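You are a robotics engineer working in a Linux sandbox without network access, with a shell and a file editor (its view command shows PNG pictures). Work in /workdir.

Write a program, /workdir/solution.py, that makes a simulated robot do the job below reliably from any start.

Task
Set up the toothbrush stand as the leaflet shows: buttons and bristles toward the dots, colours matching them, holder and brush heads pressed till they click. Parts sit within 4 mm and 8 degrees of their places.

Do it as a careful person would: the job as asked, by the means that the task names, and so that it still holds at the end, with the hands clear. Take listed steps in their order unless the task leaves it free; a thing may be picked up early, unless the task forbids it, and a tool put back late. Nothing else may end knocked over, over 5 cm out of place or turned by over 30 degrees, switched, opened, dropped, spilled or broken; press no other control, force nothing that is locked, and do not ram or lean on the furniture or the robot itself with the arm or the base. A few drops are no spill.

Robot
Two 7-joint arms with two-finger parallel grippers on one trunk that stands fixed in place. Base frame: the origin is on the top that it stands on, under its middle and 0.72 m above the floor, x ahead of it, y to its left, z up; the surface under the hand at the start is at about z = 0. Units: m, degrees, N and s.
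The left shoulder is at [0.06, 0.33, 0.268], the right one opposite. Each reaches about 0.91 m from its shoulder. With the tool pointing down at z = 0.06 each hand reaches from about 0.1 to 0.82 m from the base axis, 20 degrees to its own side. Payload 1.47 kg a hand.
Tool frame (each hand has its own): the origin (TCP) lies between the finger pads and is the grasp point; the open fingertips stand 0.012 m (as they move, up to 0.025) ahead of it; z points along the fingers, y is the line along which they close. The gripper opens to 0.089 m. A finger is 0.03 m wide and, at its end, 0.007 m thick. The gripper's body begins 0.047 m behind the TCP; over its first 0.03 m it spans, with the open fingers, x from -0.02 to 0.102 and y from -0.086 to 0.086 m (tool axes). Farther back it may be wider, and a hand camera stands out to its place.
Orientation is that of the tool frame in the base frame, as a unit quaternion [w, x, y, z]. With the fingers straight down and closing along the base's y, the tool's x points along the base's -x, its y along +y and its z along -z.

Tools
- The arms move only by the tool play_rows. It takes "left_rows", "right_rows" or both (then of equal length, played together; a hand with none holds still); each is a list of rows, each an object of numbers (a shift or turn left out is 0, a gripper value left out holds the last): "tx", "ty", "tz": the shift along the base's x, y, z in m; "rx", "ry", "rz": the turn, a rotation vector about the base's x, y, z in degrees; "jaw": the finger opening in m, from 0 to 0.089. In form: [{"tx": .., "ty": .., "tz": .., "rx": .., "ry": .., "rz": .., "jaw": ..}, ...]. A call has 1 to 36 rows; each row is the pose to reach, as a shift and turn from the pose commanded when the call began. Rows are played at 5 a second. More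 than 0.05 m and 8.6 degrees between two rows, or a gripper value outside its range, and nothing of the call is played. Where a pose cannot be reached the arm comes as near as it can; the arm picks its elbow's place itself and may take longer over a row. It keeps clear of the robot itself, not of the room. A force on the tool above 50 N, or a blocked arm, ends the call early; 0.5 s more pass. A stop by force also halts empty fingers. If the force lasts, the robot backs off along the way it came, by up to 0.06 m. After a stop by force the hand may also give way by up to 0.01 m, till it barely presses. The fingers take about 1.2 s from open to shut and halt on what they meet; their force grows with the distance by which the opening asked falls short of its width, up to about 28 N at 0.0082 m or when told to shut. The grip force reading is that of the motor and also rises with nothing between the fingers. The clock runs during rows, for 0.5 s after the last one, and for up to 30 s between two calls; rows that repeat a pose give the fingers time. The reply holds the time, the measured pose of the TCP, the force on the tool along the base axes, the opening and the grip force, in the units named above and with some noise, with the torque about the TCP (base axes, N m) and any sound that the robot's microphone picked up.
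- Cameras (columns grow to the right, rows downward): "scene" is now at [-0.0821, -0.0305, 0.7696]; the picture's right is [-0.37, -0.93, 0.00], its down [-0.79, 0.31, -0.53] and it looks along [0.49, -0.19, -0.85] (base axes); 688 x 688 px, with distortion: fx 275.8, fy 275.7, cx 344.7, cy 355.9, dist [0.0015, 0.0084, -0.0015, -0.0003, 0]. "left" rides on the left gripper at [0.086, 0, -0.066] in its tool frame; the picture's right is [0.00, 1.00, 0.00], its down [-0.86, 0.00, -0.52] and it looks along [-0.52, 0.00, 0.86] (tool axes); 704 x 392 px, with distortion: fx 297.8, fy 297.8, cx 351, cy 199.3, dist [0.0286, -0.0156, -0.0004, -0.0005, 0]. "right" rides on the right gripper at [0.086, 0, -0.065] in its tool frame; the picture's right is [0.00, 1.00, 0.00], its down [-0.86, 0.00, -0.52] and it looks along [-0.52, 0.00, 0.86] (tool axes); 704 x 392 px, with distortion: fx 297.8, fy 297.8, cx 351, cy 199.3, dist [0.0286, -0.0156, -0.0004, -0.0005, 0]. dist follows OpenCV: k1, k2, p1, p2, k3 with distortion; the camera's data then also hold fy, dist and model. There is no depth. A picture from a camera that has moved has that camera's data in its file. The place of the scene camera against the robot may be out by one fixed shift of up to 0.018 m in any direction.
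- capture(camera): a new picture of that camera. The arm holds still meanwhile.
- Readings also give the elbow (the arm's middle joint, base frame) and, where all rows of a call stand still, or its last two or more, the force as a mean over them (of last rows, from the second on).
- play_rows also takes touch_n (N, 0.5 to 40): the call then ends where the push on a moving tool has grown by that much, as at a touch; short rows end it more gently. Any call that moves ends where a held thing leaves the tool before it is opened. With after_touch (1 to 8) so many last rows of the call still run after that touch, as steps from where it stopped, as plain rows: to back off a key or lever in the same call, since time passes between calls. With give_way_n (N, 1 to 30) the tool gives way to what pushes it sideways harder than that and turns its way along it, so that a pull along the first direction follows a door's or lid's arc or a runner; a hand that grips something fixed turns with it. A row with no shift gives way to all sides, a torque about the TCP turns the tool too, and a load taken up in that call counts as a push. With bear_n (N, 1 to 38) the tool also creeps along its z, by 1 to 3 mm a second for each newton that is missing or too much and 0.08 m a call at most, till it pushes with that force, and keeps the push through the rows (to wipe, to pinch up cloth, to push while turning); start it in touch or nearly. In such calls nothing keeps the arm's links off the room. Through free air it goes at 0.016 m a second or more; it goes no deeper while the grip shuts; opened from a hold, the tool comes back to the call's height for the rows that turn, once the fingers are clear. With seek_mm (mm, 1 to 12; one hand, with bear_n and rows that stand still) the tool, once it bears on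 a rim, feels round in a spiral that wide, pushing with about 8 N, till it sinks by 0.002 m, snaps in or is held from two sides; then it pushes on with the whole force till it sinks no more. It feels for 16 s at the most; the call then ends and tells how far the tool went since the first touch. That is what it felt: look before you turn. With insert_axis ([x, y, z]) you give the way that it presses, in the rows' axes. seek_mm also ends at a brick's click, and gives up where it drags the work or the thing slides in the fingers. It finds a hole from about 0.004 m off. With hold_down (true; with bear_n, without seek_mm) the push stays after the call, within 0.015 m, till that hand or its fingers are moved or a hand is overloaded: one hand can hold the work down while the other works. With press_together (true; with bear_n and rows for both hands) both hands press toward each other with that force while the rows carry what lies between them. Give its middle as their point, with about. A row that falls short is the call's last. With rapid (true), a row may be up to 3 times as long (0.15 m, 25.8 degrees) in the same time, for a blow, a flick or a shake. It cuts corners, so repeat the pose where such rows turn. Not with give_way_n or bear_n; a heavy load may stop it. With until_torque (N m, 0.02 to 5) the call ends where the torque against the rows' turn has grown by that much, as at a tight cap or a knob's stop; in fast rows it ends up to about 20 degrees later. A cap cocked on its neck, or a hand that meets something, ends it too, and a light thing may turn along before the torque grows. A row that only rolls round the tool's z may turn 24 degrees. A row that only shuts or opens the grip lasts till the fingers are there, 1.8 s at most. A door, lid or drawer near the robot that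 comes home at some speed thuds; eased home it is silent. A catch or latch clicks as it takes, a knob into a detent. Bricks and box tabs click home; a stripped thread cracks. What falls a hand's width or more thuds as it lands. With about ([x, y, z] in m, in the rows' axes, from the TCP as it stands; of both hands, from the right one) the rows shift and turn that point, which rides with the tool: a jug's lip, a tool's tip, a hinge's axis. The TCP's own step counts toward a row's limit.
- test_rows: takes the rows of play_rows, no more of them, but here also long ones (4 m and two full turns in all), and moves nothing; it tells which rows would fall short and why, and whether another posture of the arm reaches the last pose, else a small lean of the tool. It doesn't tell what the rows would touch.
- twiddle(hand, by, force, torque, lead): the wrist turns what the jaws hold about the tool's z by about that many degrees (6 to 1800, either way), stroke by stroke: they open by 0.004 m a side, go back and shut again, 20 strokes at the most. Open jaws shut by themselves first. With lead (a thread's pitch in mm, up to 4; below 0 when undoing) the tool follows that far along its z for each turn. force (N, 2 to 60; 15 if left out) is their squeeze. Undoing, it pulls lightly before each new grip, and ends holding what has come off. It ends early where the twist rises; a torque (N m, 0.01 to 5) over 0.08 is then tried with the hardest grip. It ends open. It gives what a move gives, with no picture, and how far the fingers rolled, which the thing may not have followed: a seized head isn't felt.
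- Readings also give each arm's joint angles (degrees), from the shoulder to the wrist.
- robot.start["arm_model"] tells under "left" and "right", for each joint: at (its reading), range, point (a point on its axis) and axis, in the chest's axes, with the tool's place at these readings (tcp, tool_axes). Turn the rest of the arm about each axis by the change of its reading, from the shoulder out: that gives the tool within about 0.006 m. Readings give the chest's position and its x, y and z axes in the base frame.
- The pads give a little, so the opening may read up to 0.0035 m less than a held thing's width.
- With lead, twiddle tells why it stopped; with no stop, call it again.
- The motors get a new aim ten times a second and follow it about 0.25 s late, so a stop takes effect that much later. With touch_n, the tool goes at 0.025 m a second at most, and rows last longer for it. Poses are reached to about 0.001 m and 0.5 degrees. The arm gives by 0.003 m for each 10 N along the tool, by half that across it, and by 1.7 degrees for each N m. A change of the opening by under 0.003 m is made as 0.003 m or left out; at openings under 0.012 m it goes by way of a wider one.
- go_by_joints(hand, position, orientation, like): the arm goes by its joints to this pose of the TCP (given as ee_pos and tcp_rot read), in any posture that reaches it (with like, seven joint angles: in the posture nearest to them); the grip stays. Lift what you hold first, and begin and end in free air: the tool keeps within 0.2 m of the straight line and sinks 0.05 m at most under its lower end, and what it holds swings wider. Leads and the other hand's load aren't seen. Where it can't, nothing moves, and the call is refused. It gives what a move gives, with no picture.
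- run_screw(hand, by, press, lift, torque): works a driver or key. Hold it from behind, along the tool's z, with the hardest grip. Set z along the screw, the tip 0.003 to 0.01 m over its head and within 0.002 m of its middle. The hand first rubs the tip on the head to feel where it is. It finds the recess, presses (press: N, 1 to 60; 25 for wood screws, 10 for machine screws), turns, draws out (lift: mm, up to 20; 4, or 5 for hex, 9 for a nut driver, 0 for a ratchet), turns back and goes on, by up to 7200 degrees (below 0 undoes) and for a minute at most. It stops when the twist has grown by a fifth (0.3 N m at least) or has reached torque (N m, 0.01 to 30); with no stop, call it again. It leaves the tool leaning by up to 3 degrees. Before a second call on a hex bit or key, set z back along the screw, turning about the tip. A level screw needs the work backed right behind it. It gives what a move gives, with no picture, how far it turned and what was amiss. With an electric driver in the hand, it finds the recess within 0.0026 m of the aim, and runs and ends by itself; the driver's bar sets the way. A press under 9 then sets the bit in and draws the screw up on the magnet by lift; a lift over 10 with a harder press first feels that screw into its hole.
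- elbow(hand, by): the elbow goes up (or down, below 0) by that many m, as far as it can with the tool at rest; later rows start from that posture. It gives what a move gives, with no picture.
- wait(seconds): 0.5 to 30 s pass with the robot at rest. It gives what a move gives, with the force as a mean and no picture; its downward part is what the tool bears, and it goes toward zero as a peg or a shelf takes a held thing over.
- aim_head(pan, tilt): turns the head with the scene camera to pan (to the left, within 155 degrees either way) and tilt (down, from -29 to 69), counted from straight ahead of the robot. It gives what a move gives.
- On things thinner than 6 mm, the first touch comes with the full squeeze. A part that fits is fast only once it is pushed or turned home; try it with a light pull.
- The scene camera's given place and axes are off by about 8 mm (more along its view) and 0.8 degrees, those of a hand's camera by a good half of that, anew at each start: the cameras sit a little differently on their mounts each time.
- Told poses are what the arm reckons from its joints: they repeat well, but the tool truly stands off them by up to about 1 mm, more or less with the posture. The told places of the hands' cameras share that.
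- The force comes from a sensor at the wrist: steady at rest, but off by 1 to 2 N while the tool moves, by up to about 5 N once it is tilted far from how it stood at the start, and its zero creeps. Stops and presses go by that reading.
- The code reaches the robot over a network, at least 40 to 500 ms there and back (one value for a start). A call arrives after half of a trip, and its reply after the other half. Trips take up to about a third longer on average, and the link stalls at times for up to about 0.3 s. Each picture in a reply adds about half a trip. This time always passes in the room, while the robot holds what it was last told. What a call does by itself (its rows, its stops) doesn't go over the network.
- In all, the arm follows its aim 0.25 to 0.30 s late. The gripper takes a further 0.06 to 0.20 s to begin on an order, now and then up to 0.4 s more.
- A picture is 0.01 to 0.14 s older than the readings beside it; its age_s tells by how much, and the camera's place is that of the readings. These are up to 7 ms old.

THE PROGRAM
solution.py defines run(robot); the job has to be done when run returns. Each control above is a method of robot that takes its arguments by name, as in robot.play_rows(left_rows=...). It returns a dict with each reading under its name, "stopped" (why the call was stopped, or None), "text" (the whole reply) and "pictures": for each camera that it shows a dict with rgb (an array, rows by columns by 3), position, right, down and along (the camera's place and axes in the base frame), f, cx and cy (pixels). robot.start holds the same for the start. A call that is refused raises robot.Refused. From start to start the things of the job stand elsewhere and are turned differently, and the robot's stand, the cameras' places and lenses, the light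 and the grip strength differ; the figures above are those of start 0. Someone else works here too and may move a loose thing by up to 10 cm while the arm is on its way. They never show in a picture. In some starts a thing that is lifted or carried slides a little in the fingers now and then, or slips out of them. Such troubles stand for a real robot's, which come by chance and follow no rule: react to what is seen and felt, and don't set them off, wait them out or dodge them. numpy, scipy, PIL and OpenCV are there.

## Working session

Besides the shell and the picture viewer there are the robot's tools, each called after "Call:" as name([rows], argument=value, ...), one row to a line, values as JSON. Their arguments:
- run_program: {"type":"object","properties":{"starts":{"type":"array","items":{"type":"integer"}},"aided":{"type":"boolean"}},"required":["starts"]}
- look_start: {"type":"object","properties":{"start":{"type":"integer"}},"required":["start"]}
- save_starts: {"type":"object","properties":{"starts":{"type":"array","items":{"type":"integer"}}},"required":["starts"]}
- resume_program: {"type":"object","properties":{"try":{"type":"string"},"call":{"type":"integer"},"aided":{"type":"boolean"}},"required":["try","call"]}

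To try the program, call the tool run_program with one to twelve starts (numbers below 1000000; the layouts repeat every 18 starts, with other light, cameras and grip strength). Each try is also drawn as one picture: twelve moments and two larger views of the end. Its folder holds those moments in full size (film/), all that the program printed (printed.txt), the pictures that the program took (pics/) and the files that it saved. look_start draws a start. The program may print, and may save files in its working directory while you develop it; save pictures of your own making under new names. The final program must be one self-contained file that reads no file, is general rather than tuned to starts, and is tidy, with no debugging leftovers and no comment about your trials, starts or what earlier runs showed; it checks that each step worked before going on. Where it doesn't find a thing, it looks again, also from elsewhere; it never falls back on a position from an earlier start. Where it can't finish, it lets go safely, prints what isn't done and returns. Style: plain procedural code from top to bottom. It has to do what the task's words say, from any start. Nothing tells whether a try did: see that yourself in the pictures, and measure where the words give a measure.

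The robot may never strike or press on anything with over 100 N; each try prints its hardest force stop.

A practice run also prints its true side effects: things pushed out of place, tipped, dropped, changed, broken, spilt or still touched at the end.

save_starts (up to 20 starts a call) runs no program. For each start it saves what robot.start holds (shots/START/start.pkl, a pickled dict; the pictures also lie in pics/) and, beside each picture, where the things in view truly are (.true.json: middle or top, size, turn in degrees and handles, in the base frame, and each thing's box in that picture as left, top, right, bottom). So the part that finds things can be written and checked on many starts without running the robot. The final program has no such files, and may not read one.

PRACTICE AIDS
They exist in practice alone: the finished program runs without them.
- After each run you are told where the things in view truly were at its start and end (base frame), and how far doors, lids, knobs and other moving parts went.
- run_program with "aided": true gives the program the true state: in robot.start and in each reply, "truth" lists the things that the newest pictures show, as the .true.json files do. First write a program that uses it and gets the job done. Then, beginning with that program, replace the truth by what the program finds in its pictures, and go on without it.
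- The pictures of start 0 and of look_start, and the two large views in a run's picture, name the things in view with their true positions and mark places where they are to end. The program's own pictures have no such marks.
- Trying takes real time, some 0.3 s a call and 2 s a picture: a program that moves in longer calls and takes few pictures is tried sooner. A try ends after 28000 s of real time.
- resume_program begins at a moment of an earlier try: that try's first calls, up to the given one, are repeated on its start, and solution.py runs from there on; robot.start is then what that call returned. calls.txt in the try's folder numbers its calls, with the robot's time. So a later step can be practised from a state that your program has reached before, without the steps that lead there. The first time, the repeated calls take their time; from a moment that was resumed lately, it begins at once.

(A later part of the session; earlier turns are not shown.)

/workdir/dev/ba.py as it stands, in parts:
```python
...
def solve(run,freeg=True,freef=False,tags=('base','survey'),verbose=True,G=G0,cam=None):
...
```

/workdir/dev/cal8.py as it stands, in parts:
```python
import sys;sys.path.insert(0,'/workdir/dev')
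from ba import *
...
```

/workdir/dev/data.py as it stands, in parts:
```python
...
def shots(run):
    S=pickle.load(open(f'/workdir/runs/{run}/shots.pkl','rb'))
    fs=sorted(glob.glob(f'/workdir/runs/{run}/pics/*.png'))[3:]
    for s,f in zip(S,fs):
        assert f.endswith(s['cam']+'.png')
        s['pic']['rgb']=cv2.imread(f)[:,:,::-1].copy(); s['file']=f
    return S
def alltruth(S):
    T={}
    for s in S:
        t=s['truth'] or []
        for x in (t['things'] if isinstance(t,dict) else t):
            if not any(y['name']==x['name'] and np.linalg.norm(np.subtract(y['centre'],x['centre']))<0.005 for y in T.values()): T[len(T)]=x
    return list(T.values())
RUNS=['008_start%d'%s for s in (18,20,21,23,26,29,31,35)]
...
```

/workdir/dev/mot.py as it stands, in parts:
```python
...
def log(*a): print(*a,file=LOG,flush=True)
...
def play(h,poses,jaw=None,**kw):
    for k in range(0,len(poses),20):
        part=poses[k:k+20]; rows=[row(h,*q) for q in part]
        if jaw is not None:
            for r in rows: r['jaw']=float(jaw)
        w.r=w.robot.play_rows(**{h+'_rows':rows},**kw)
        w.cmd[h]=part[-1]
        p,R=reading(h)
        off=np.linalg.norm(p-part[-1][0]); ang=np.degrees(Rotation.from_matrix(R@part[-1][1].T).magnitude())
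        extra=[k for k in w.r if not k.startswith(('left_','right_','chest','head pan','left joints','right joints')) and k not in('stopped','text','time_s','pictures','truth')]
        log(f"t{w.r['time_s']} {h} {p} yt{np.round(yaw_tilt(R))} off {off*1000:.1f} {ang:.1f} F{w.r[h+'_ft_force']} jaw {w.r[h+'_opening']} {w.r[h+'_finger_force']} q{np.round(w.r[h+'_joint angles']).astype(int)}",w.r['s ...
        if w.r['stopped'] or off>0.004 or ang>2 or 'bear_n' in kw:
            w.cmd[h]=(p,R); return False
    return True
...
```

```bash
cd /workdir
mkdir -p src; cat > src/a_head.py <<'E'
"""Sets up the toothbrush stand: holder, tube, timer, tumbler, handles, rings, heads, covers.

Lengths are in metres (shapes are written in millimetres), angles in degrees.
A pose is a pair (position, rotation matrix) in the robot's base frame.
"""
from types import SimpleNamespace

import cv2
import numpy as np
from scipy.spatial.transform import Rotation

# ---------------------------------------------------------------- geometry

UP = np.array([0.0, 0.0, 1.0])
LEVEL = np.eye(3)


def turn(axis, degrees):
    return Rotation.from_euler(axis, degrees, degrees=True).as_matrix()


def mm(*values):
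    return np.array(values, float) / 1000


def put(pose, points):
    """Points given in the frame of a pose, in the frame that the pose is given in."""
    return points @ pose[1].T + pose[0]


def chain(a, b):
    return put(a, b[0]), a[1] @ b[1]


def invert(pose):
    return -pose[1].T @ pose[0], pose[1].T


def shifted(pose, shift):
    return pose[0] + shift, pose[1]


def nudged(pose, step):
    """The pose after a shift and a turn (radians) that are given in its own axes."""
    return chain(pose, (step[:3], Rotation.from_rotvec(step[3:]).as_matrix()))


def angle_between(a, b):
    return np.degrees(Rotation.from_matrix(a @ b.T).magnitude())


def heading(vector):
    return np.degrees(np.arctan2(vector[1], vector[0]))


def distance(a, b):
    return float(np.linalg.norm(a - b))

E
cat > src/c_vision.py <<'E'
# ---------------------------------------------------------------- pictures and colours

CAMERA_AXES = np.array([[0, 1, 0], [-0.8556, 0, -0.5176], [-0.5176, 0, 0.8556]]).T
CAMERA = (mm(86.5, 0, -66.7), Rotation.from_matrix(CAMERA_AXES).as_matrix())
TABLE_SHADE = np.array([0.39, 0.48, 0.61])      # the table top's colour against white

# Each colour is a stretch in the plane (log red/green, log blue/yellow) of a white-balanced picture.
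HUES = {
    "white": ((0.01, -0.03), (-0.03, 0.05)), "table": ((-0.14, 0.20), (-0.22, 0.31)),
    "blue": ((-0.25, 0.47), (-0.60, 0.85)), "teal": ((-0.58, 0.36), (-1.20, 0.62)),
    "green": ((-0.24, 0.08), (-0.42, 0.13)), "purple": ((0.10, 0.30), (0.30, 0.45)),
    "red": ((0.42, -0.12), (1.30, -0.55)), "orange": ((0.38, -0.52), (0.60, -1.15)),
    "yellow": ((0.07, -0.58), (0.12, -1.20)), "wood": ((0.08, -0.19), (0.14, -0.38)),
}


def hue_tables():
    """For each colour, how much of each place in the colour plane belongs to it."""
    grid = np.stack(np.meshgrid(*[np.linspace(-1.6, 1.6, 256)] * 2, indexing="ij"), -1)
    gaps = []
    for start, end in np.array(list(HUES.values())):
        along = np.clip((grid - start) @ (end - start) / np.sum((end - start) ** 2), 0, 1)
        gaps.append(np.linalg.norm(grid - start - along[..., None] * (end - start), axis=-1))
    weights = np.exp(-(np.array(gaps) - np.min(gaps, 0)) / 0.03)
    return dict(zip(HUES, (weights / weights.sum(0)).astype(np.float32)))


HUE_TABLES = hue_tables()


def table_colour(rgb):
    pixels = rgb[::4, ::4].reshape(-1, 3).astype(float)
    red, green, blue = pixels.T
    bluish = (blue > 1.1 * red) & (blue > 0.98 * green) & (green > red) & (green > 50) & (green < 160)
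    return np.median(pixels[bluish], 0) if bluish.mean() > 0.1 else None


def likeness(view, pixels, colours):
    """How far (0 to 1) each pixel has one of these colours."""
    level = np.log((pixels + 8) / (state.white[view.hand] + 8))
    red, green, blue = level[..., 0], level[..., 1], level[..., 2]
    light = (red + green + blue) / 3
    if colours == "black":
        return np.clip((-1.05 - light) / 0.25, 0, 1)
    cell = [np.clip((v + 1.6) * 80, 0, 255).astype(np.intp) for v in (red - green, blue - (red + green) / 2)]
    total = 0
    for name in colours.split():
        darkest = -1.1 if name in ("white", "wood", "table") else -2.4
        total = total + HUE_TABLES[name][cell[0], cell[1]] * np.clip((light - darkest) / 0.2 + 1, 0, 1)
    return total


def camera_pose(view):
    return chain(view.tool, state.mount[view.hand])


def project(view, points):
    """Pixel places of points; those behind the camera land far outside of the picture."""
    local = put(invert(camera_pose(view)), points)
    depth = np.maximum(local[..., 2], 1e-3)
    x, y = np.clip(local[..., 0] / depth, -1.7, 1.7), np.clip(local[..., 1] / depth, -1.2, 1.2)
    k1, k2, p1, p2 = view.dist[:4]
    r2 = x * x + y * y
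    grow = 1 + r2 * (k1 + k2 * r2)
    u = view.cx + view.fx * (x * grow + 2 * p1 * x * y + p2 * (r2 + 2 * x * x))
    v = view.cy + view.fy * (y * grow + p1 * (r2 + 2 * y * y) + 2 * p2 * x * y)
    return np.stack([u, v], -1)


def sample(image, places):
    places = places.astype(np.float32)
    return cv2.remap(image, places[..., 0], places[..., 1], cv2.INTER_LINEAR)


def new_view(hand, picture, position, opening):
    """A picture with the tool's pose and a mask of the pixels that the fingers leave free."""
    axes = np.array([picture["right"], picture["down"], picture["along"]]).T
    view = SimpleNamespace(
        hand=hand, rgb=np.ascontiguousarray(picture["rgb"]), opening=opening,
        tool=(np.array(position), Rotation.from_matrix(axes @ CAMERA[1].T).as_matrix()),
        fx=picture["f"], fy=picture["fy"], cx=picture["cx"], cy=picture["cy"], dist=picture["dist"])
    table = table_colour(view.rgb)
    if table is not None and len(state.tables[hand]) < 12:
        state.tables[hand].append(table)
        state.white[hand] = (np.median(state.tables[hand], 0) / TABLE_SHADE).astype(np.float32)
    mask_fingers(view)
    return view


def mask_fingers(view):
    view.free = np.zeros(view.rgb.shape[:2], np.uint8)
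    view.free[3:-3, 3:-3] = 1
    for low, high in finger_boxes(view.opening):
        corners = project(view, put(view.tool, box_corners(low, high)))
        outline = cv2.convexHull(np.round(corners).astype(np.int32))
        cv2.fillConvexPoly(view.free, outline, 0)
    view.free = cv2.erode(view.free, np.ones((5, 5), np.uint8))


# ---------------------------------------------------------------- fitting shapes to pictures

def outlines(view, shape, pose):
    """For each piece of a shape: points on its outline as the camera sees it, with their outward directions."""
    eye = put(invert(pose), camera_pose(view)[0])
    hulls = []
    for piece in shape:
        if piece.facing is not None:
            sight = eye - piece.points[0]
            if sight @ piece.facing < 0.25 * np.linalg.norm(sight):
                continue
        points = put(pose, piece.points)
        places = project(view, points).astype(np.float32)
        order = cv2.convexHull(places, returnPoints=False)[:, 0]
        if len(order) < 3:
            continue
        sides = np.roll(places[order], -1, 0) - places[order]
        lengths = np.linalg.norm(sides, axis=1) + 1e-6
        hulls.append((piece, points[order], places[order], sides[:, ::-1] * [1, -1] / lengths[:, None], lengths))
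    for piece, points, places, normals, lengths in hulls:
        ends = np.cumsum(lengths)
        count = int(np.clip(ends[-1] / 2.5, 8, 110))
        at = (np.arange(count) + 0.5) * ends[-1] / count
        side = np.searchsorted(ends, at)
        back = ((ends[side] - at) / lengths[side])[:, None]
        rim = back * points[side] + (1 - back) * points[(side + 1) % len(points)]
        spots = project(view, rim)
        shown = sample(view.free, spots[None])[0] > 0
        if piece.facing is None:
            for other, _, corners, outward, _ in hulls:
                if other is not piece and other.facing is None:
                    shown &= (spots @ outward.T - np.sum(corners * outward, 1)).max(1) > 1.5
        elif piece.colours == "hollow":
            across = normals[side] @ np.array(camera_pose(view)[1].T[:2])
            shown &= np.isfinite(across[:, 0])
        if piece.colours and shown.any():
            yield piece, rim[shown], spots[shown], normals[side][shown]


def find_edges(view, piece, spots, normals, reach):
    """How far (pixels) along each normal the piece's edge lies in the picture, and how clear that edge is."""
    steps = np.arange(-reach - 3, reach + 3.01, 0.5)
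    line = spots[:, None] + steps[:, None] * normals[:, None]
    beside = 0.8 * normals[:, None, ::-1] * [1, -1]
    profile = sum(sample(view.rgb, line + k * beside).astype(np.float32) for k in (-1, 0, 1)) / 3
    change = (profile[:, 7:-5] - profile[:, 5:-7]) * (200 / state.white[view.hand])
    if piece.colours == "hollow":
        slope = np.maximum(change.sum(-1), 0) / 3 ** 0.5
        trust = 1 - likeness(view, profile[:, 8:-4], "black")
    else:
        slope = np.linalg.norm(change, axis=-1)
        like = likeness(view, profile, piece.colours)
        inside, outside = (like[:, :-12] + like[:, 2:-10]) / 2, (like[:, 10:-2] + like[:, 12:]) / 2
        trust = inside * (1 - 0.85 * outside)
    steps = steps[6:-6]
    peak = np.zeros_like(slope, bool)
    peak[:, 1:-1] = (slope[:, 1:-1] >= slope[:, :-2]) & (slope[:, 1:-1] > slope[:, 2:])
    clear = np.sqrt(np.minimum(slope / 12, 4)) * trust * peak * (slope > 3) * (sample(view.free, line[:, 6:-6]) > 0)
    best = np.clip(np.argmax(clear * np.exp(-0.5 * (steps / reach) ** 2), 1), 1, len(steps) - 2)
    rows = np.arange(len(spots))
    before, top, after = (slope[rows, best + k] for k in (-1, 0, 1))
    fine = np.clip((before - after) / (2 * (before - 2 * top + after) - 1e-6), -0.5, 0.5)
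    return steps[best] + 0.5 * fine, np.clip(clear[rows, best] / 0.5 - 0.2, 0, 1)


def measure(view, shape, pose, reach):
    """Outline points, how their pixels move outward per metre, the misses (pixels) and their weights."""
    found = [(rim, spots, normals, *find_edges(view, piece, spots, normals, reach))
             for piece, rim, spots, normals in outlines(view, shape, pose)]
    if not found:
        return np.zeros((0, 3)), np.zeros((0, 3)), np.zeros(0), np.zeros(0)
    rim, spots, normals, miss, weight = (np.concatenate(column) for column in zip(*found))
    moved = project(view, rim[:, None] + 1e-4 * LEVEL) - spots[:, None]
    return rim, np.einsum("nij,nj->ni", moved, normals) / 1e-4, miss, weight


def lever(pose, points, rates):
    """How the outline's pixels move with a shift and a turn of the pose in its own axes."""
    return np.hstack([rates @ pose[1], np.cross(points - pose[0], rates) @ pose[1]])


def robust_step(rates, miss, weight, slack, pull, scale):
    """Least squares that discounts stray edges; each unknown is drawn toward pull, to within its slack."""
    step = np.zeros(len(slack))
    for loose in (4, 2, 1, 1, 1):
        share = weight / (1 + ((miss - rates @ step) / (scale * loose)) ** 2) ** 2
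        step = np.linalg.solve(rates.T * share @ rates + np.diag(slack ** -2.0), rates.T * share @ miss + pull / slack ** 2)
    return step


def fit(views, shape, pose, slack, reaches=(6, 3, 2)):
    """The pose at which the shape's outline meets the pictures best, and the share of the outline that does.

    slack: by how much the pose may give, as a shift (mm) and a turn (degrees) in its own axes.
    """
    slack = np.r_[mm(*slack[:3]), np.radians(slack[3:])] + 1e-7
    gone, support = np.zeros(6), 0.0
    for reach in reaches:
        points, rates, miss, weight = map(np.concatenate, zip(*[measure(v, shape, pose, reach) for v in views]))
        if len(miss) < 8:
            return pose, 0.0
        rates = lever(pose, points, rates)
        step = robust_step(rates, miss, weight, slack, -gone, reach / 2.5)
        pose, gone = nudged(pose, step), gone + step
        support = float(np.mean(weight * (np.abs(miss - rates @ step) < 1)))
    return pose, support

E
cat > src/b_shapes.py <<'E'
# ---------------------------------------------------------------- the parts

def solid(colours, *sections):
    """A convex piece from level sections (z, half width, half depth, corner radius[, x, y]) in mm."""
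    points = []
    quarter = np.radians(np.linspace(0, 90, 7))
    for z, a, b, r, *centre in sections:
        x, y = a - min(r, a) * (1 - np.cos(quarter)), b - min(r, b) * (1 - np.sin(quarter))
        outline = np.c_[np.r_[x, -x[::-1], -x, x[::-1]], np.r_[y, y[::-1], -y, -y[::-1]]]
        points.append(np.c_[outline + (centre or 0), np.full(len(outline), z)] / 1000)
    return SimpleNamespace(colours=colours, points=np.vstack(points), facing=None)


def round_solid(colours, *sections):
    """A turned piece from sections (z, radius) in mm."""
    return solid(colours, *[(z, r, r, r) for z, r in sections])


def mark(colours, *sections, facing=UP):
    """A flat patch, or the mouth of a hole, that shows from one side only."""
    piece = solid(colours, *sections)
    piece.facing = np.array(facing, float)
    return piece


def box_corners(low, high):
    return np.array([[x, y, z] for x in (low[0], high[0]) for y in (low[1], high[1]) for z in (low[2], high[2])])


def fingertip(opening):
    """How far the fingertips stand ahead of the TCP: the fingers ride on a linkage."""
    return np.sqrt(0.055 ** 2 - (opening / 2 - 0.009) ** 2) - 0.030


def finger_boxes(opening):
    """Boxes (low corner, high corner) in the tool frame round both fingers and their links."""
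    tip, pad = fingertip(opening), opening / 2
    boxes = []
    for half, outer, start, end in mm((15.5, 7, 17, 0), (15.5, 12.5, 40, 17), (17, 21, 50, 38), (17, 42, 75, 50)):
        boxes.append((np.array([-half, pad, tip - start]), np.array([half, pad + outer, tip - end])))
        boxes.append((np.array([-half, -pad - outer, tip - start]), np.array([half, -pad, tip - end])))
    return boxes

E
cat > dev/off.py <<'E'
"""offline helpers: load src modules in one namespace, build views from recorded runs"""
import sys,glob,pickle,os
os.environ['OMP_NUM_THREADS']='1'
sys.path.insert(0,'/workdir/dev')
from data import shots,alltruth,RUNS
import numpy as np
for f in sorted(glob.glob('/workdir/src/*.py')): exec(compile(open(f).read(),f,'exec'))
if 'state' not in globals(): state=SimpleNamespace()
def reset():
    state.mount={h:CAMERA for h in('left','right')}; state.tables={h:[] for h in('left','right')}; state.white={h:np.full(3,200,np.float32) for h in('left','right')}
def oldviews(run):
    reset(); S=shots(run); V=[]
    for s in S:
        if s['cam']=='scene': continue
        v=new_view(s['cam'],s['pic'],s['r'][s['cam']+'_ee_pos'],s['r'][s['cam']+'_opening']); v.tag=s['tag']; V.append(v)
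    return V,alltruth(S)
def draw(view,items,scale=3,crop=True,pad=25,reach=2):
    im=cv2.resize(view.rgb[:,:,::-1],None,fx=scale,fy=scale,interpolation=cv2.INTER_CUBIC); allp=[]
    for shape,pose in items:
        for piece,rim,spots,normals in outlines(view,shape,pose):
            m,wt=find_edges(view,piece,spots,normals,reach); allp.append(spots)
            for s,n,d,k in zip(spots,normals,m,wt):
                cv2.circle(im,tuple(np.round((s+.5)*scale-.5).astype(int)),1,(0,255,0) if k>.5 and abs(d)<1 else (0,0,255),-1)
    if crop and allp:
        a=np.vstack(allp); lo=np.maximum(a.min(0)-pad,0)*scale; hi=(a.max(0)+pad)*scale
        im=im[int(lo[1]):int(hi[1]),int(lo[0]):int(hi[0])]
    return np.ascontiguousarray(im[::-1,::-1])
def pack(ims,out,width=1600):
    rows=[];cur=[];w=0
    for i in ims:
        i=i[:,:width]
        if w+i.shape[1]>width and cur: rows.append(cur);cur=[];w=0
        cur.append(i);w+=i.shape[1]+2
    rows.append(cur); H=sum(max(i.shape[0] for i in r)+2 for r in rows); M=np.zeros((H,width,3),np.uint8); y=0
    for r in rows:
        x=0
        for i in r: M[y:y+i.shape[0],x:x+i.shape[1]]=i; x+=i.shape[1]+2
        y+=max(i.shape[0] for i in r)+2
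    cv2.imwrite(out,M)
def fitparams(make,p0,obs,free=None,reaches=(5,3,2,2,1.5),sig=3.0):
    """make(params)-> list of (shape,pose) per obs group; obs: list of lists of views. numeric param fit"""
    keys=[k for k in p0 if free is None or k in free]; p=dict(p0)
    for reach in reaches:
        J=[];M=[];Wt=[]
        base=make(p); pert=[make({**p,k:p[k]+0.1}) for k in keys]
        for g,views in enumerate(obs):
            shape,pose=base[g]
            for v in views:
                for piece,rim,spots,normals in outlines(v,shape,pose):
                    m,wt=find_edges(v,piece,spots,normals,reach); i=[q is piece for q in shape].index(True)
                    sup=lambda sh,po:(project(v,put(po,sh[i].points))@normals.T).max(0)
                    s0=sup(shape,pose)
                    J.append(np.array([(sup(*q[g])-s0)/0.1 for q in pert]).T);M.append(m);Wt.append(wt)
        J,M,Wt=np.vstack(J),np.concatenate(M),np.concatenate(Wt)
        st=robust_step(J,M,Wt,np.full(len(keys),sig),np.array([p0[k]-p[k] for k in keys]),reach/2.5)
        for k,s in zip(keys,st): p[k]+=s
    print({k:round(float(p[k]),2) for k in keys},'support',round(float(np.mean(Wt*(abs(M-J@st)<1))),2),'med',round(float(np.median(abs(M-J@st)[Wt>.5])),2))
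    return p
BASE=[solid('white',(0,125,66,12.8),(26,125,66,12.8)),mark('hollow',(26,25.6,25.6,25.6,-78,31)),mark('hollow',(26,53,23.5,4.8,50,31))]+[mark('hollow',(26,15,12.5,8.3,x,-28)) for x in(-87,-29,29,87)]+[mark(c,(26,6.3,6.3,6.3,x,-53)) for x,c in zip((-87,-29,29,87),('blue','red','yellow','purple'))]
def calib(V,pose,reaches=(10,6,3,2,2)):
    h=V[0].hand
    for reach in reaches:
        J=[];M=[];Wt=[]
        for v in V:
            P,g,m,wt=measure(v,BASE,pose,reach); J.append(np.c_[lever(pose,P,g),-lever(camera_pose(v),P,g)]);M.append(m);Wt.append(wt)
        st=robust_step(np.vstack(J),np.concatenate(M),np.concatenate(Wt),np.r_[.01,.01,.001,1e-3,1e-3,.1,.005,.005,.005,.01,.01,.01],np.zeros(12),reach/2.5)
        pose=nudged(pose,st[:6]); state.mount[h]=nudged(state.mount[h],st[6:])
    for v in V: mask_fingers(v)
    return pose
def tpose(t): return np.r_[t['centre'][:2],0.],turn('z',t['yaw'])
E
cat > tmp/t.py <<'E'
exec(open('/workdir/dev/off.py').read())
import time
ims=[]
for run in RUNS:
    V,T=oldviews(run); b=[t for t in T if t['name']=='toothbrush base'][0]
    U=[v for v in V if v.tag in('base','survey')]; t0=time.time()
    pose=calib(U,tpose(b)); h=U[0].hand
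    print(run,((pose[0]-tpose(b)[0])*1000).round(1),round(heading(pose[1][:,0])-b['yaw'],2),((state.mount[h][0]-CAMERA[0])*1000).round(1),round(time.time()-t0,1),end=' ')
    F=[U[1],U[4],U[6]]+[v for v in V if v.tag=='jaw']
    for v in F: v.free=np.ones_like(v.free)
    def make(p):
        out=[]
        for v in F:
            tip=fingertip(v.opening)*1000+p['z']; sh=[]
            for s in(1,-1):
                yc=s*(v.opening*500+p['gap']+p['t']/2)+p['y']
                sh.append(solid('black',(tip,p['w'],p['t']/2,0,p['x'],yc),(tip-15,p['w'],p['t']/2,0,p['x'],yc)))
                sh.append(solid('',(tip-14,p['w']+2,10,0,p['x'],yc+s*5),(tip-40,p['w']+2,10,0,p['x'],yc+s*5)))
            out.append((sh,v.tool))
        return out
    p=fitparams(make,dict(x=0,y=0,z=0,gap=0,t=6.5,w=15.5),[[v] for v in F])
    if len(ims)<4:
        for k in (0,4): ims.append(draw(F[k],[make(p)[k]],4,pad=15))
pack(ims,'/workdir/tmp/a.png')
E
python3 tmp/t.py
```

```text
008_start18 [ 0.1  0.2 -0.5] 0.26 [-0.5  4.5  0.8] 0.3 {'x': 0.66, 'y': 0.09, 'z': -1.37, 'gap': -0.22, 't': 7.49, 'w': 14.7} support 0.91 med 0.14
008_start20 [-0.2  0.3  0.2] 0.29 [2.7 1.1 5.3] 0.3 {'x': 1.2, 'y': 0.35, 'z': -2.0, 'gap': -0.2, 't': 7.47, 'w': 14.58} support 0.9 med 0.17
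008_start21 [ 0.4 -0.2  1. ] 0.35 [ 2.7 -0.5 -3.5] 0.4 {'x': 0.27, 'y': -0.07, 'z': -2.3, 'gap': -0.05, 't': 7.53, 'w': 14.65} support 0.87 med 0.16
008_start23 [-1.   0.5 -0.1] 0.2 [-5.6 -2.   5.9] 0.3 {'x': 0.38, 'y': -0.01, 'z': -0.91, 'gap': -0.22, 't': 7.63, 'w': 14.71} support 0.83 med 0.15
008_start26 [-0.4 -0.  -0.4] 0.14 [ 1.6  2.4 -0.8] 0.3 {'x': 1.0, 'y': -0.01, 'z': -1.37, 'gap': -0.18, 't': 7.5, 'w': 14.73} support 0.92 med 0.13
008_start29 [-0.1 -0.9  0.4] 0.34 [-5.9 -3.5 -0.3] 0.3 {'x': 0.84, 'y': 0.28, 'z': -1.96, 'gap': -0.07, 't': 7.45, 'w': 14.62} support 0.89 med 0.15
008_start31 [ 0.8  0.6 -0.7] -0.06 [ 0.8 -2.2 -1.4] 0.4 {'x': 0.46, 'y': 0.07, 'z': -0.98, 'gap': -0.06, 't': 7.58, 'w': 14.69} support 0.89 med 0.12
008_start35 [-0.6 -0.5  0.8] -0.2 [10.  -1.  -5.5] 0.4 {'x': 0.99, 'y': 0.26, 'z': -2.63, 'gap': -0.19, 't': 7.43, 'w': 14.59} support 0.88 med 0.19
```

View /workdir/tmp/a.png

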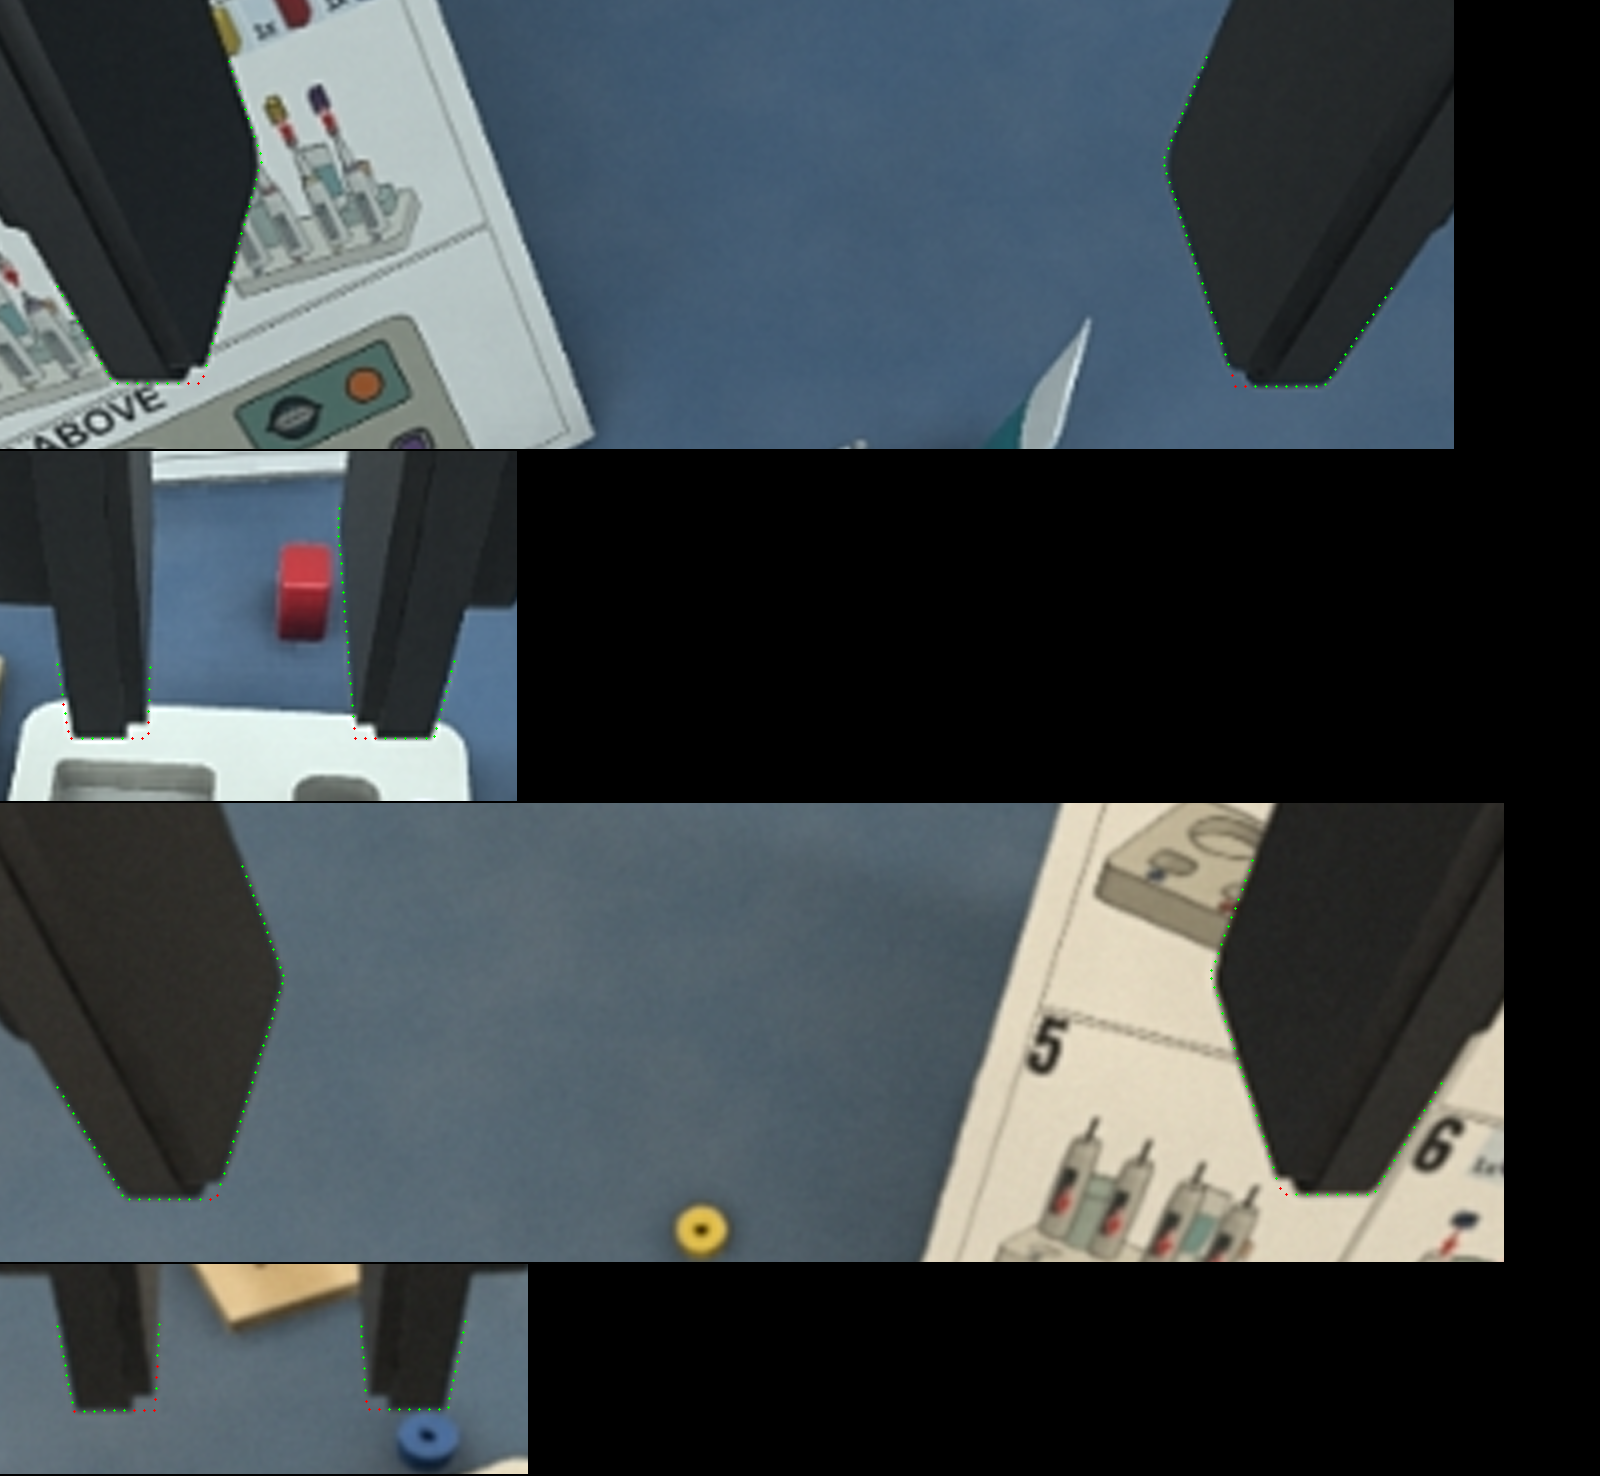

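```bash
cd /workdir; ls; ls src dev runs; wc -l src/* dev/*
```

```text
dev
pics
runs
shots
solution.py
src
start0
tmp
dev:
ba.py
base.py
cal8.py
col.py
data.py
geo.py
mont.py
mot.py
off.py
side.py

runs:
002_start1
003_start1
004_start1
005_start1
006_start19
007_start1
007_start2
007_start4
007_start6
008_start18
008_start20
008_start21
008_start23
008_start26
008_start29
008_start31
008_start35
009_start26

src:
a_head.py
b_shapes.py
c_vision.py
   58 src/a_head.py
   43 src/b_shapes.py
  206 src/c_vision.py
   73 dev/ba.py
   39 dev/base.py
    5 dev/cal8.py
   34 dev/col.py
   32 dev/data.py
   21 dev/geo.py
    9 dev/mont.py
   73 dev/mot.py
   70 dev/off.py
   14 dev/side.py
  677 total
```

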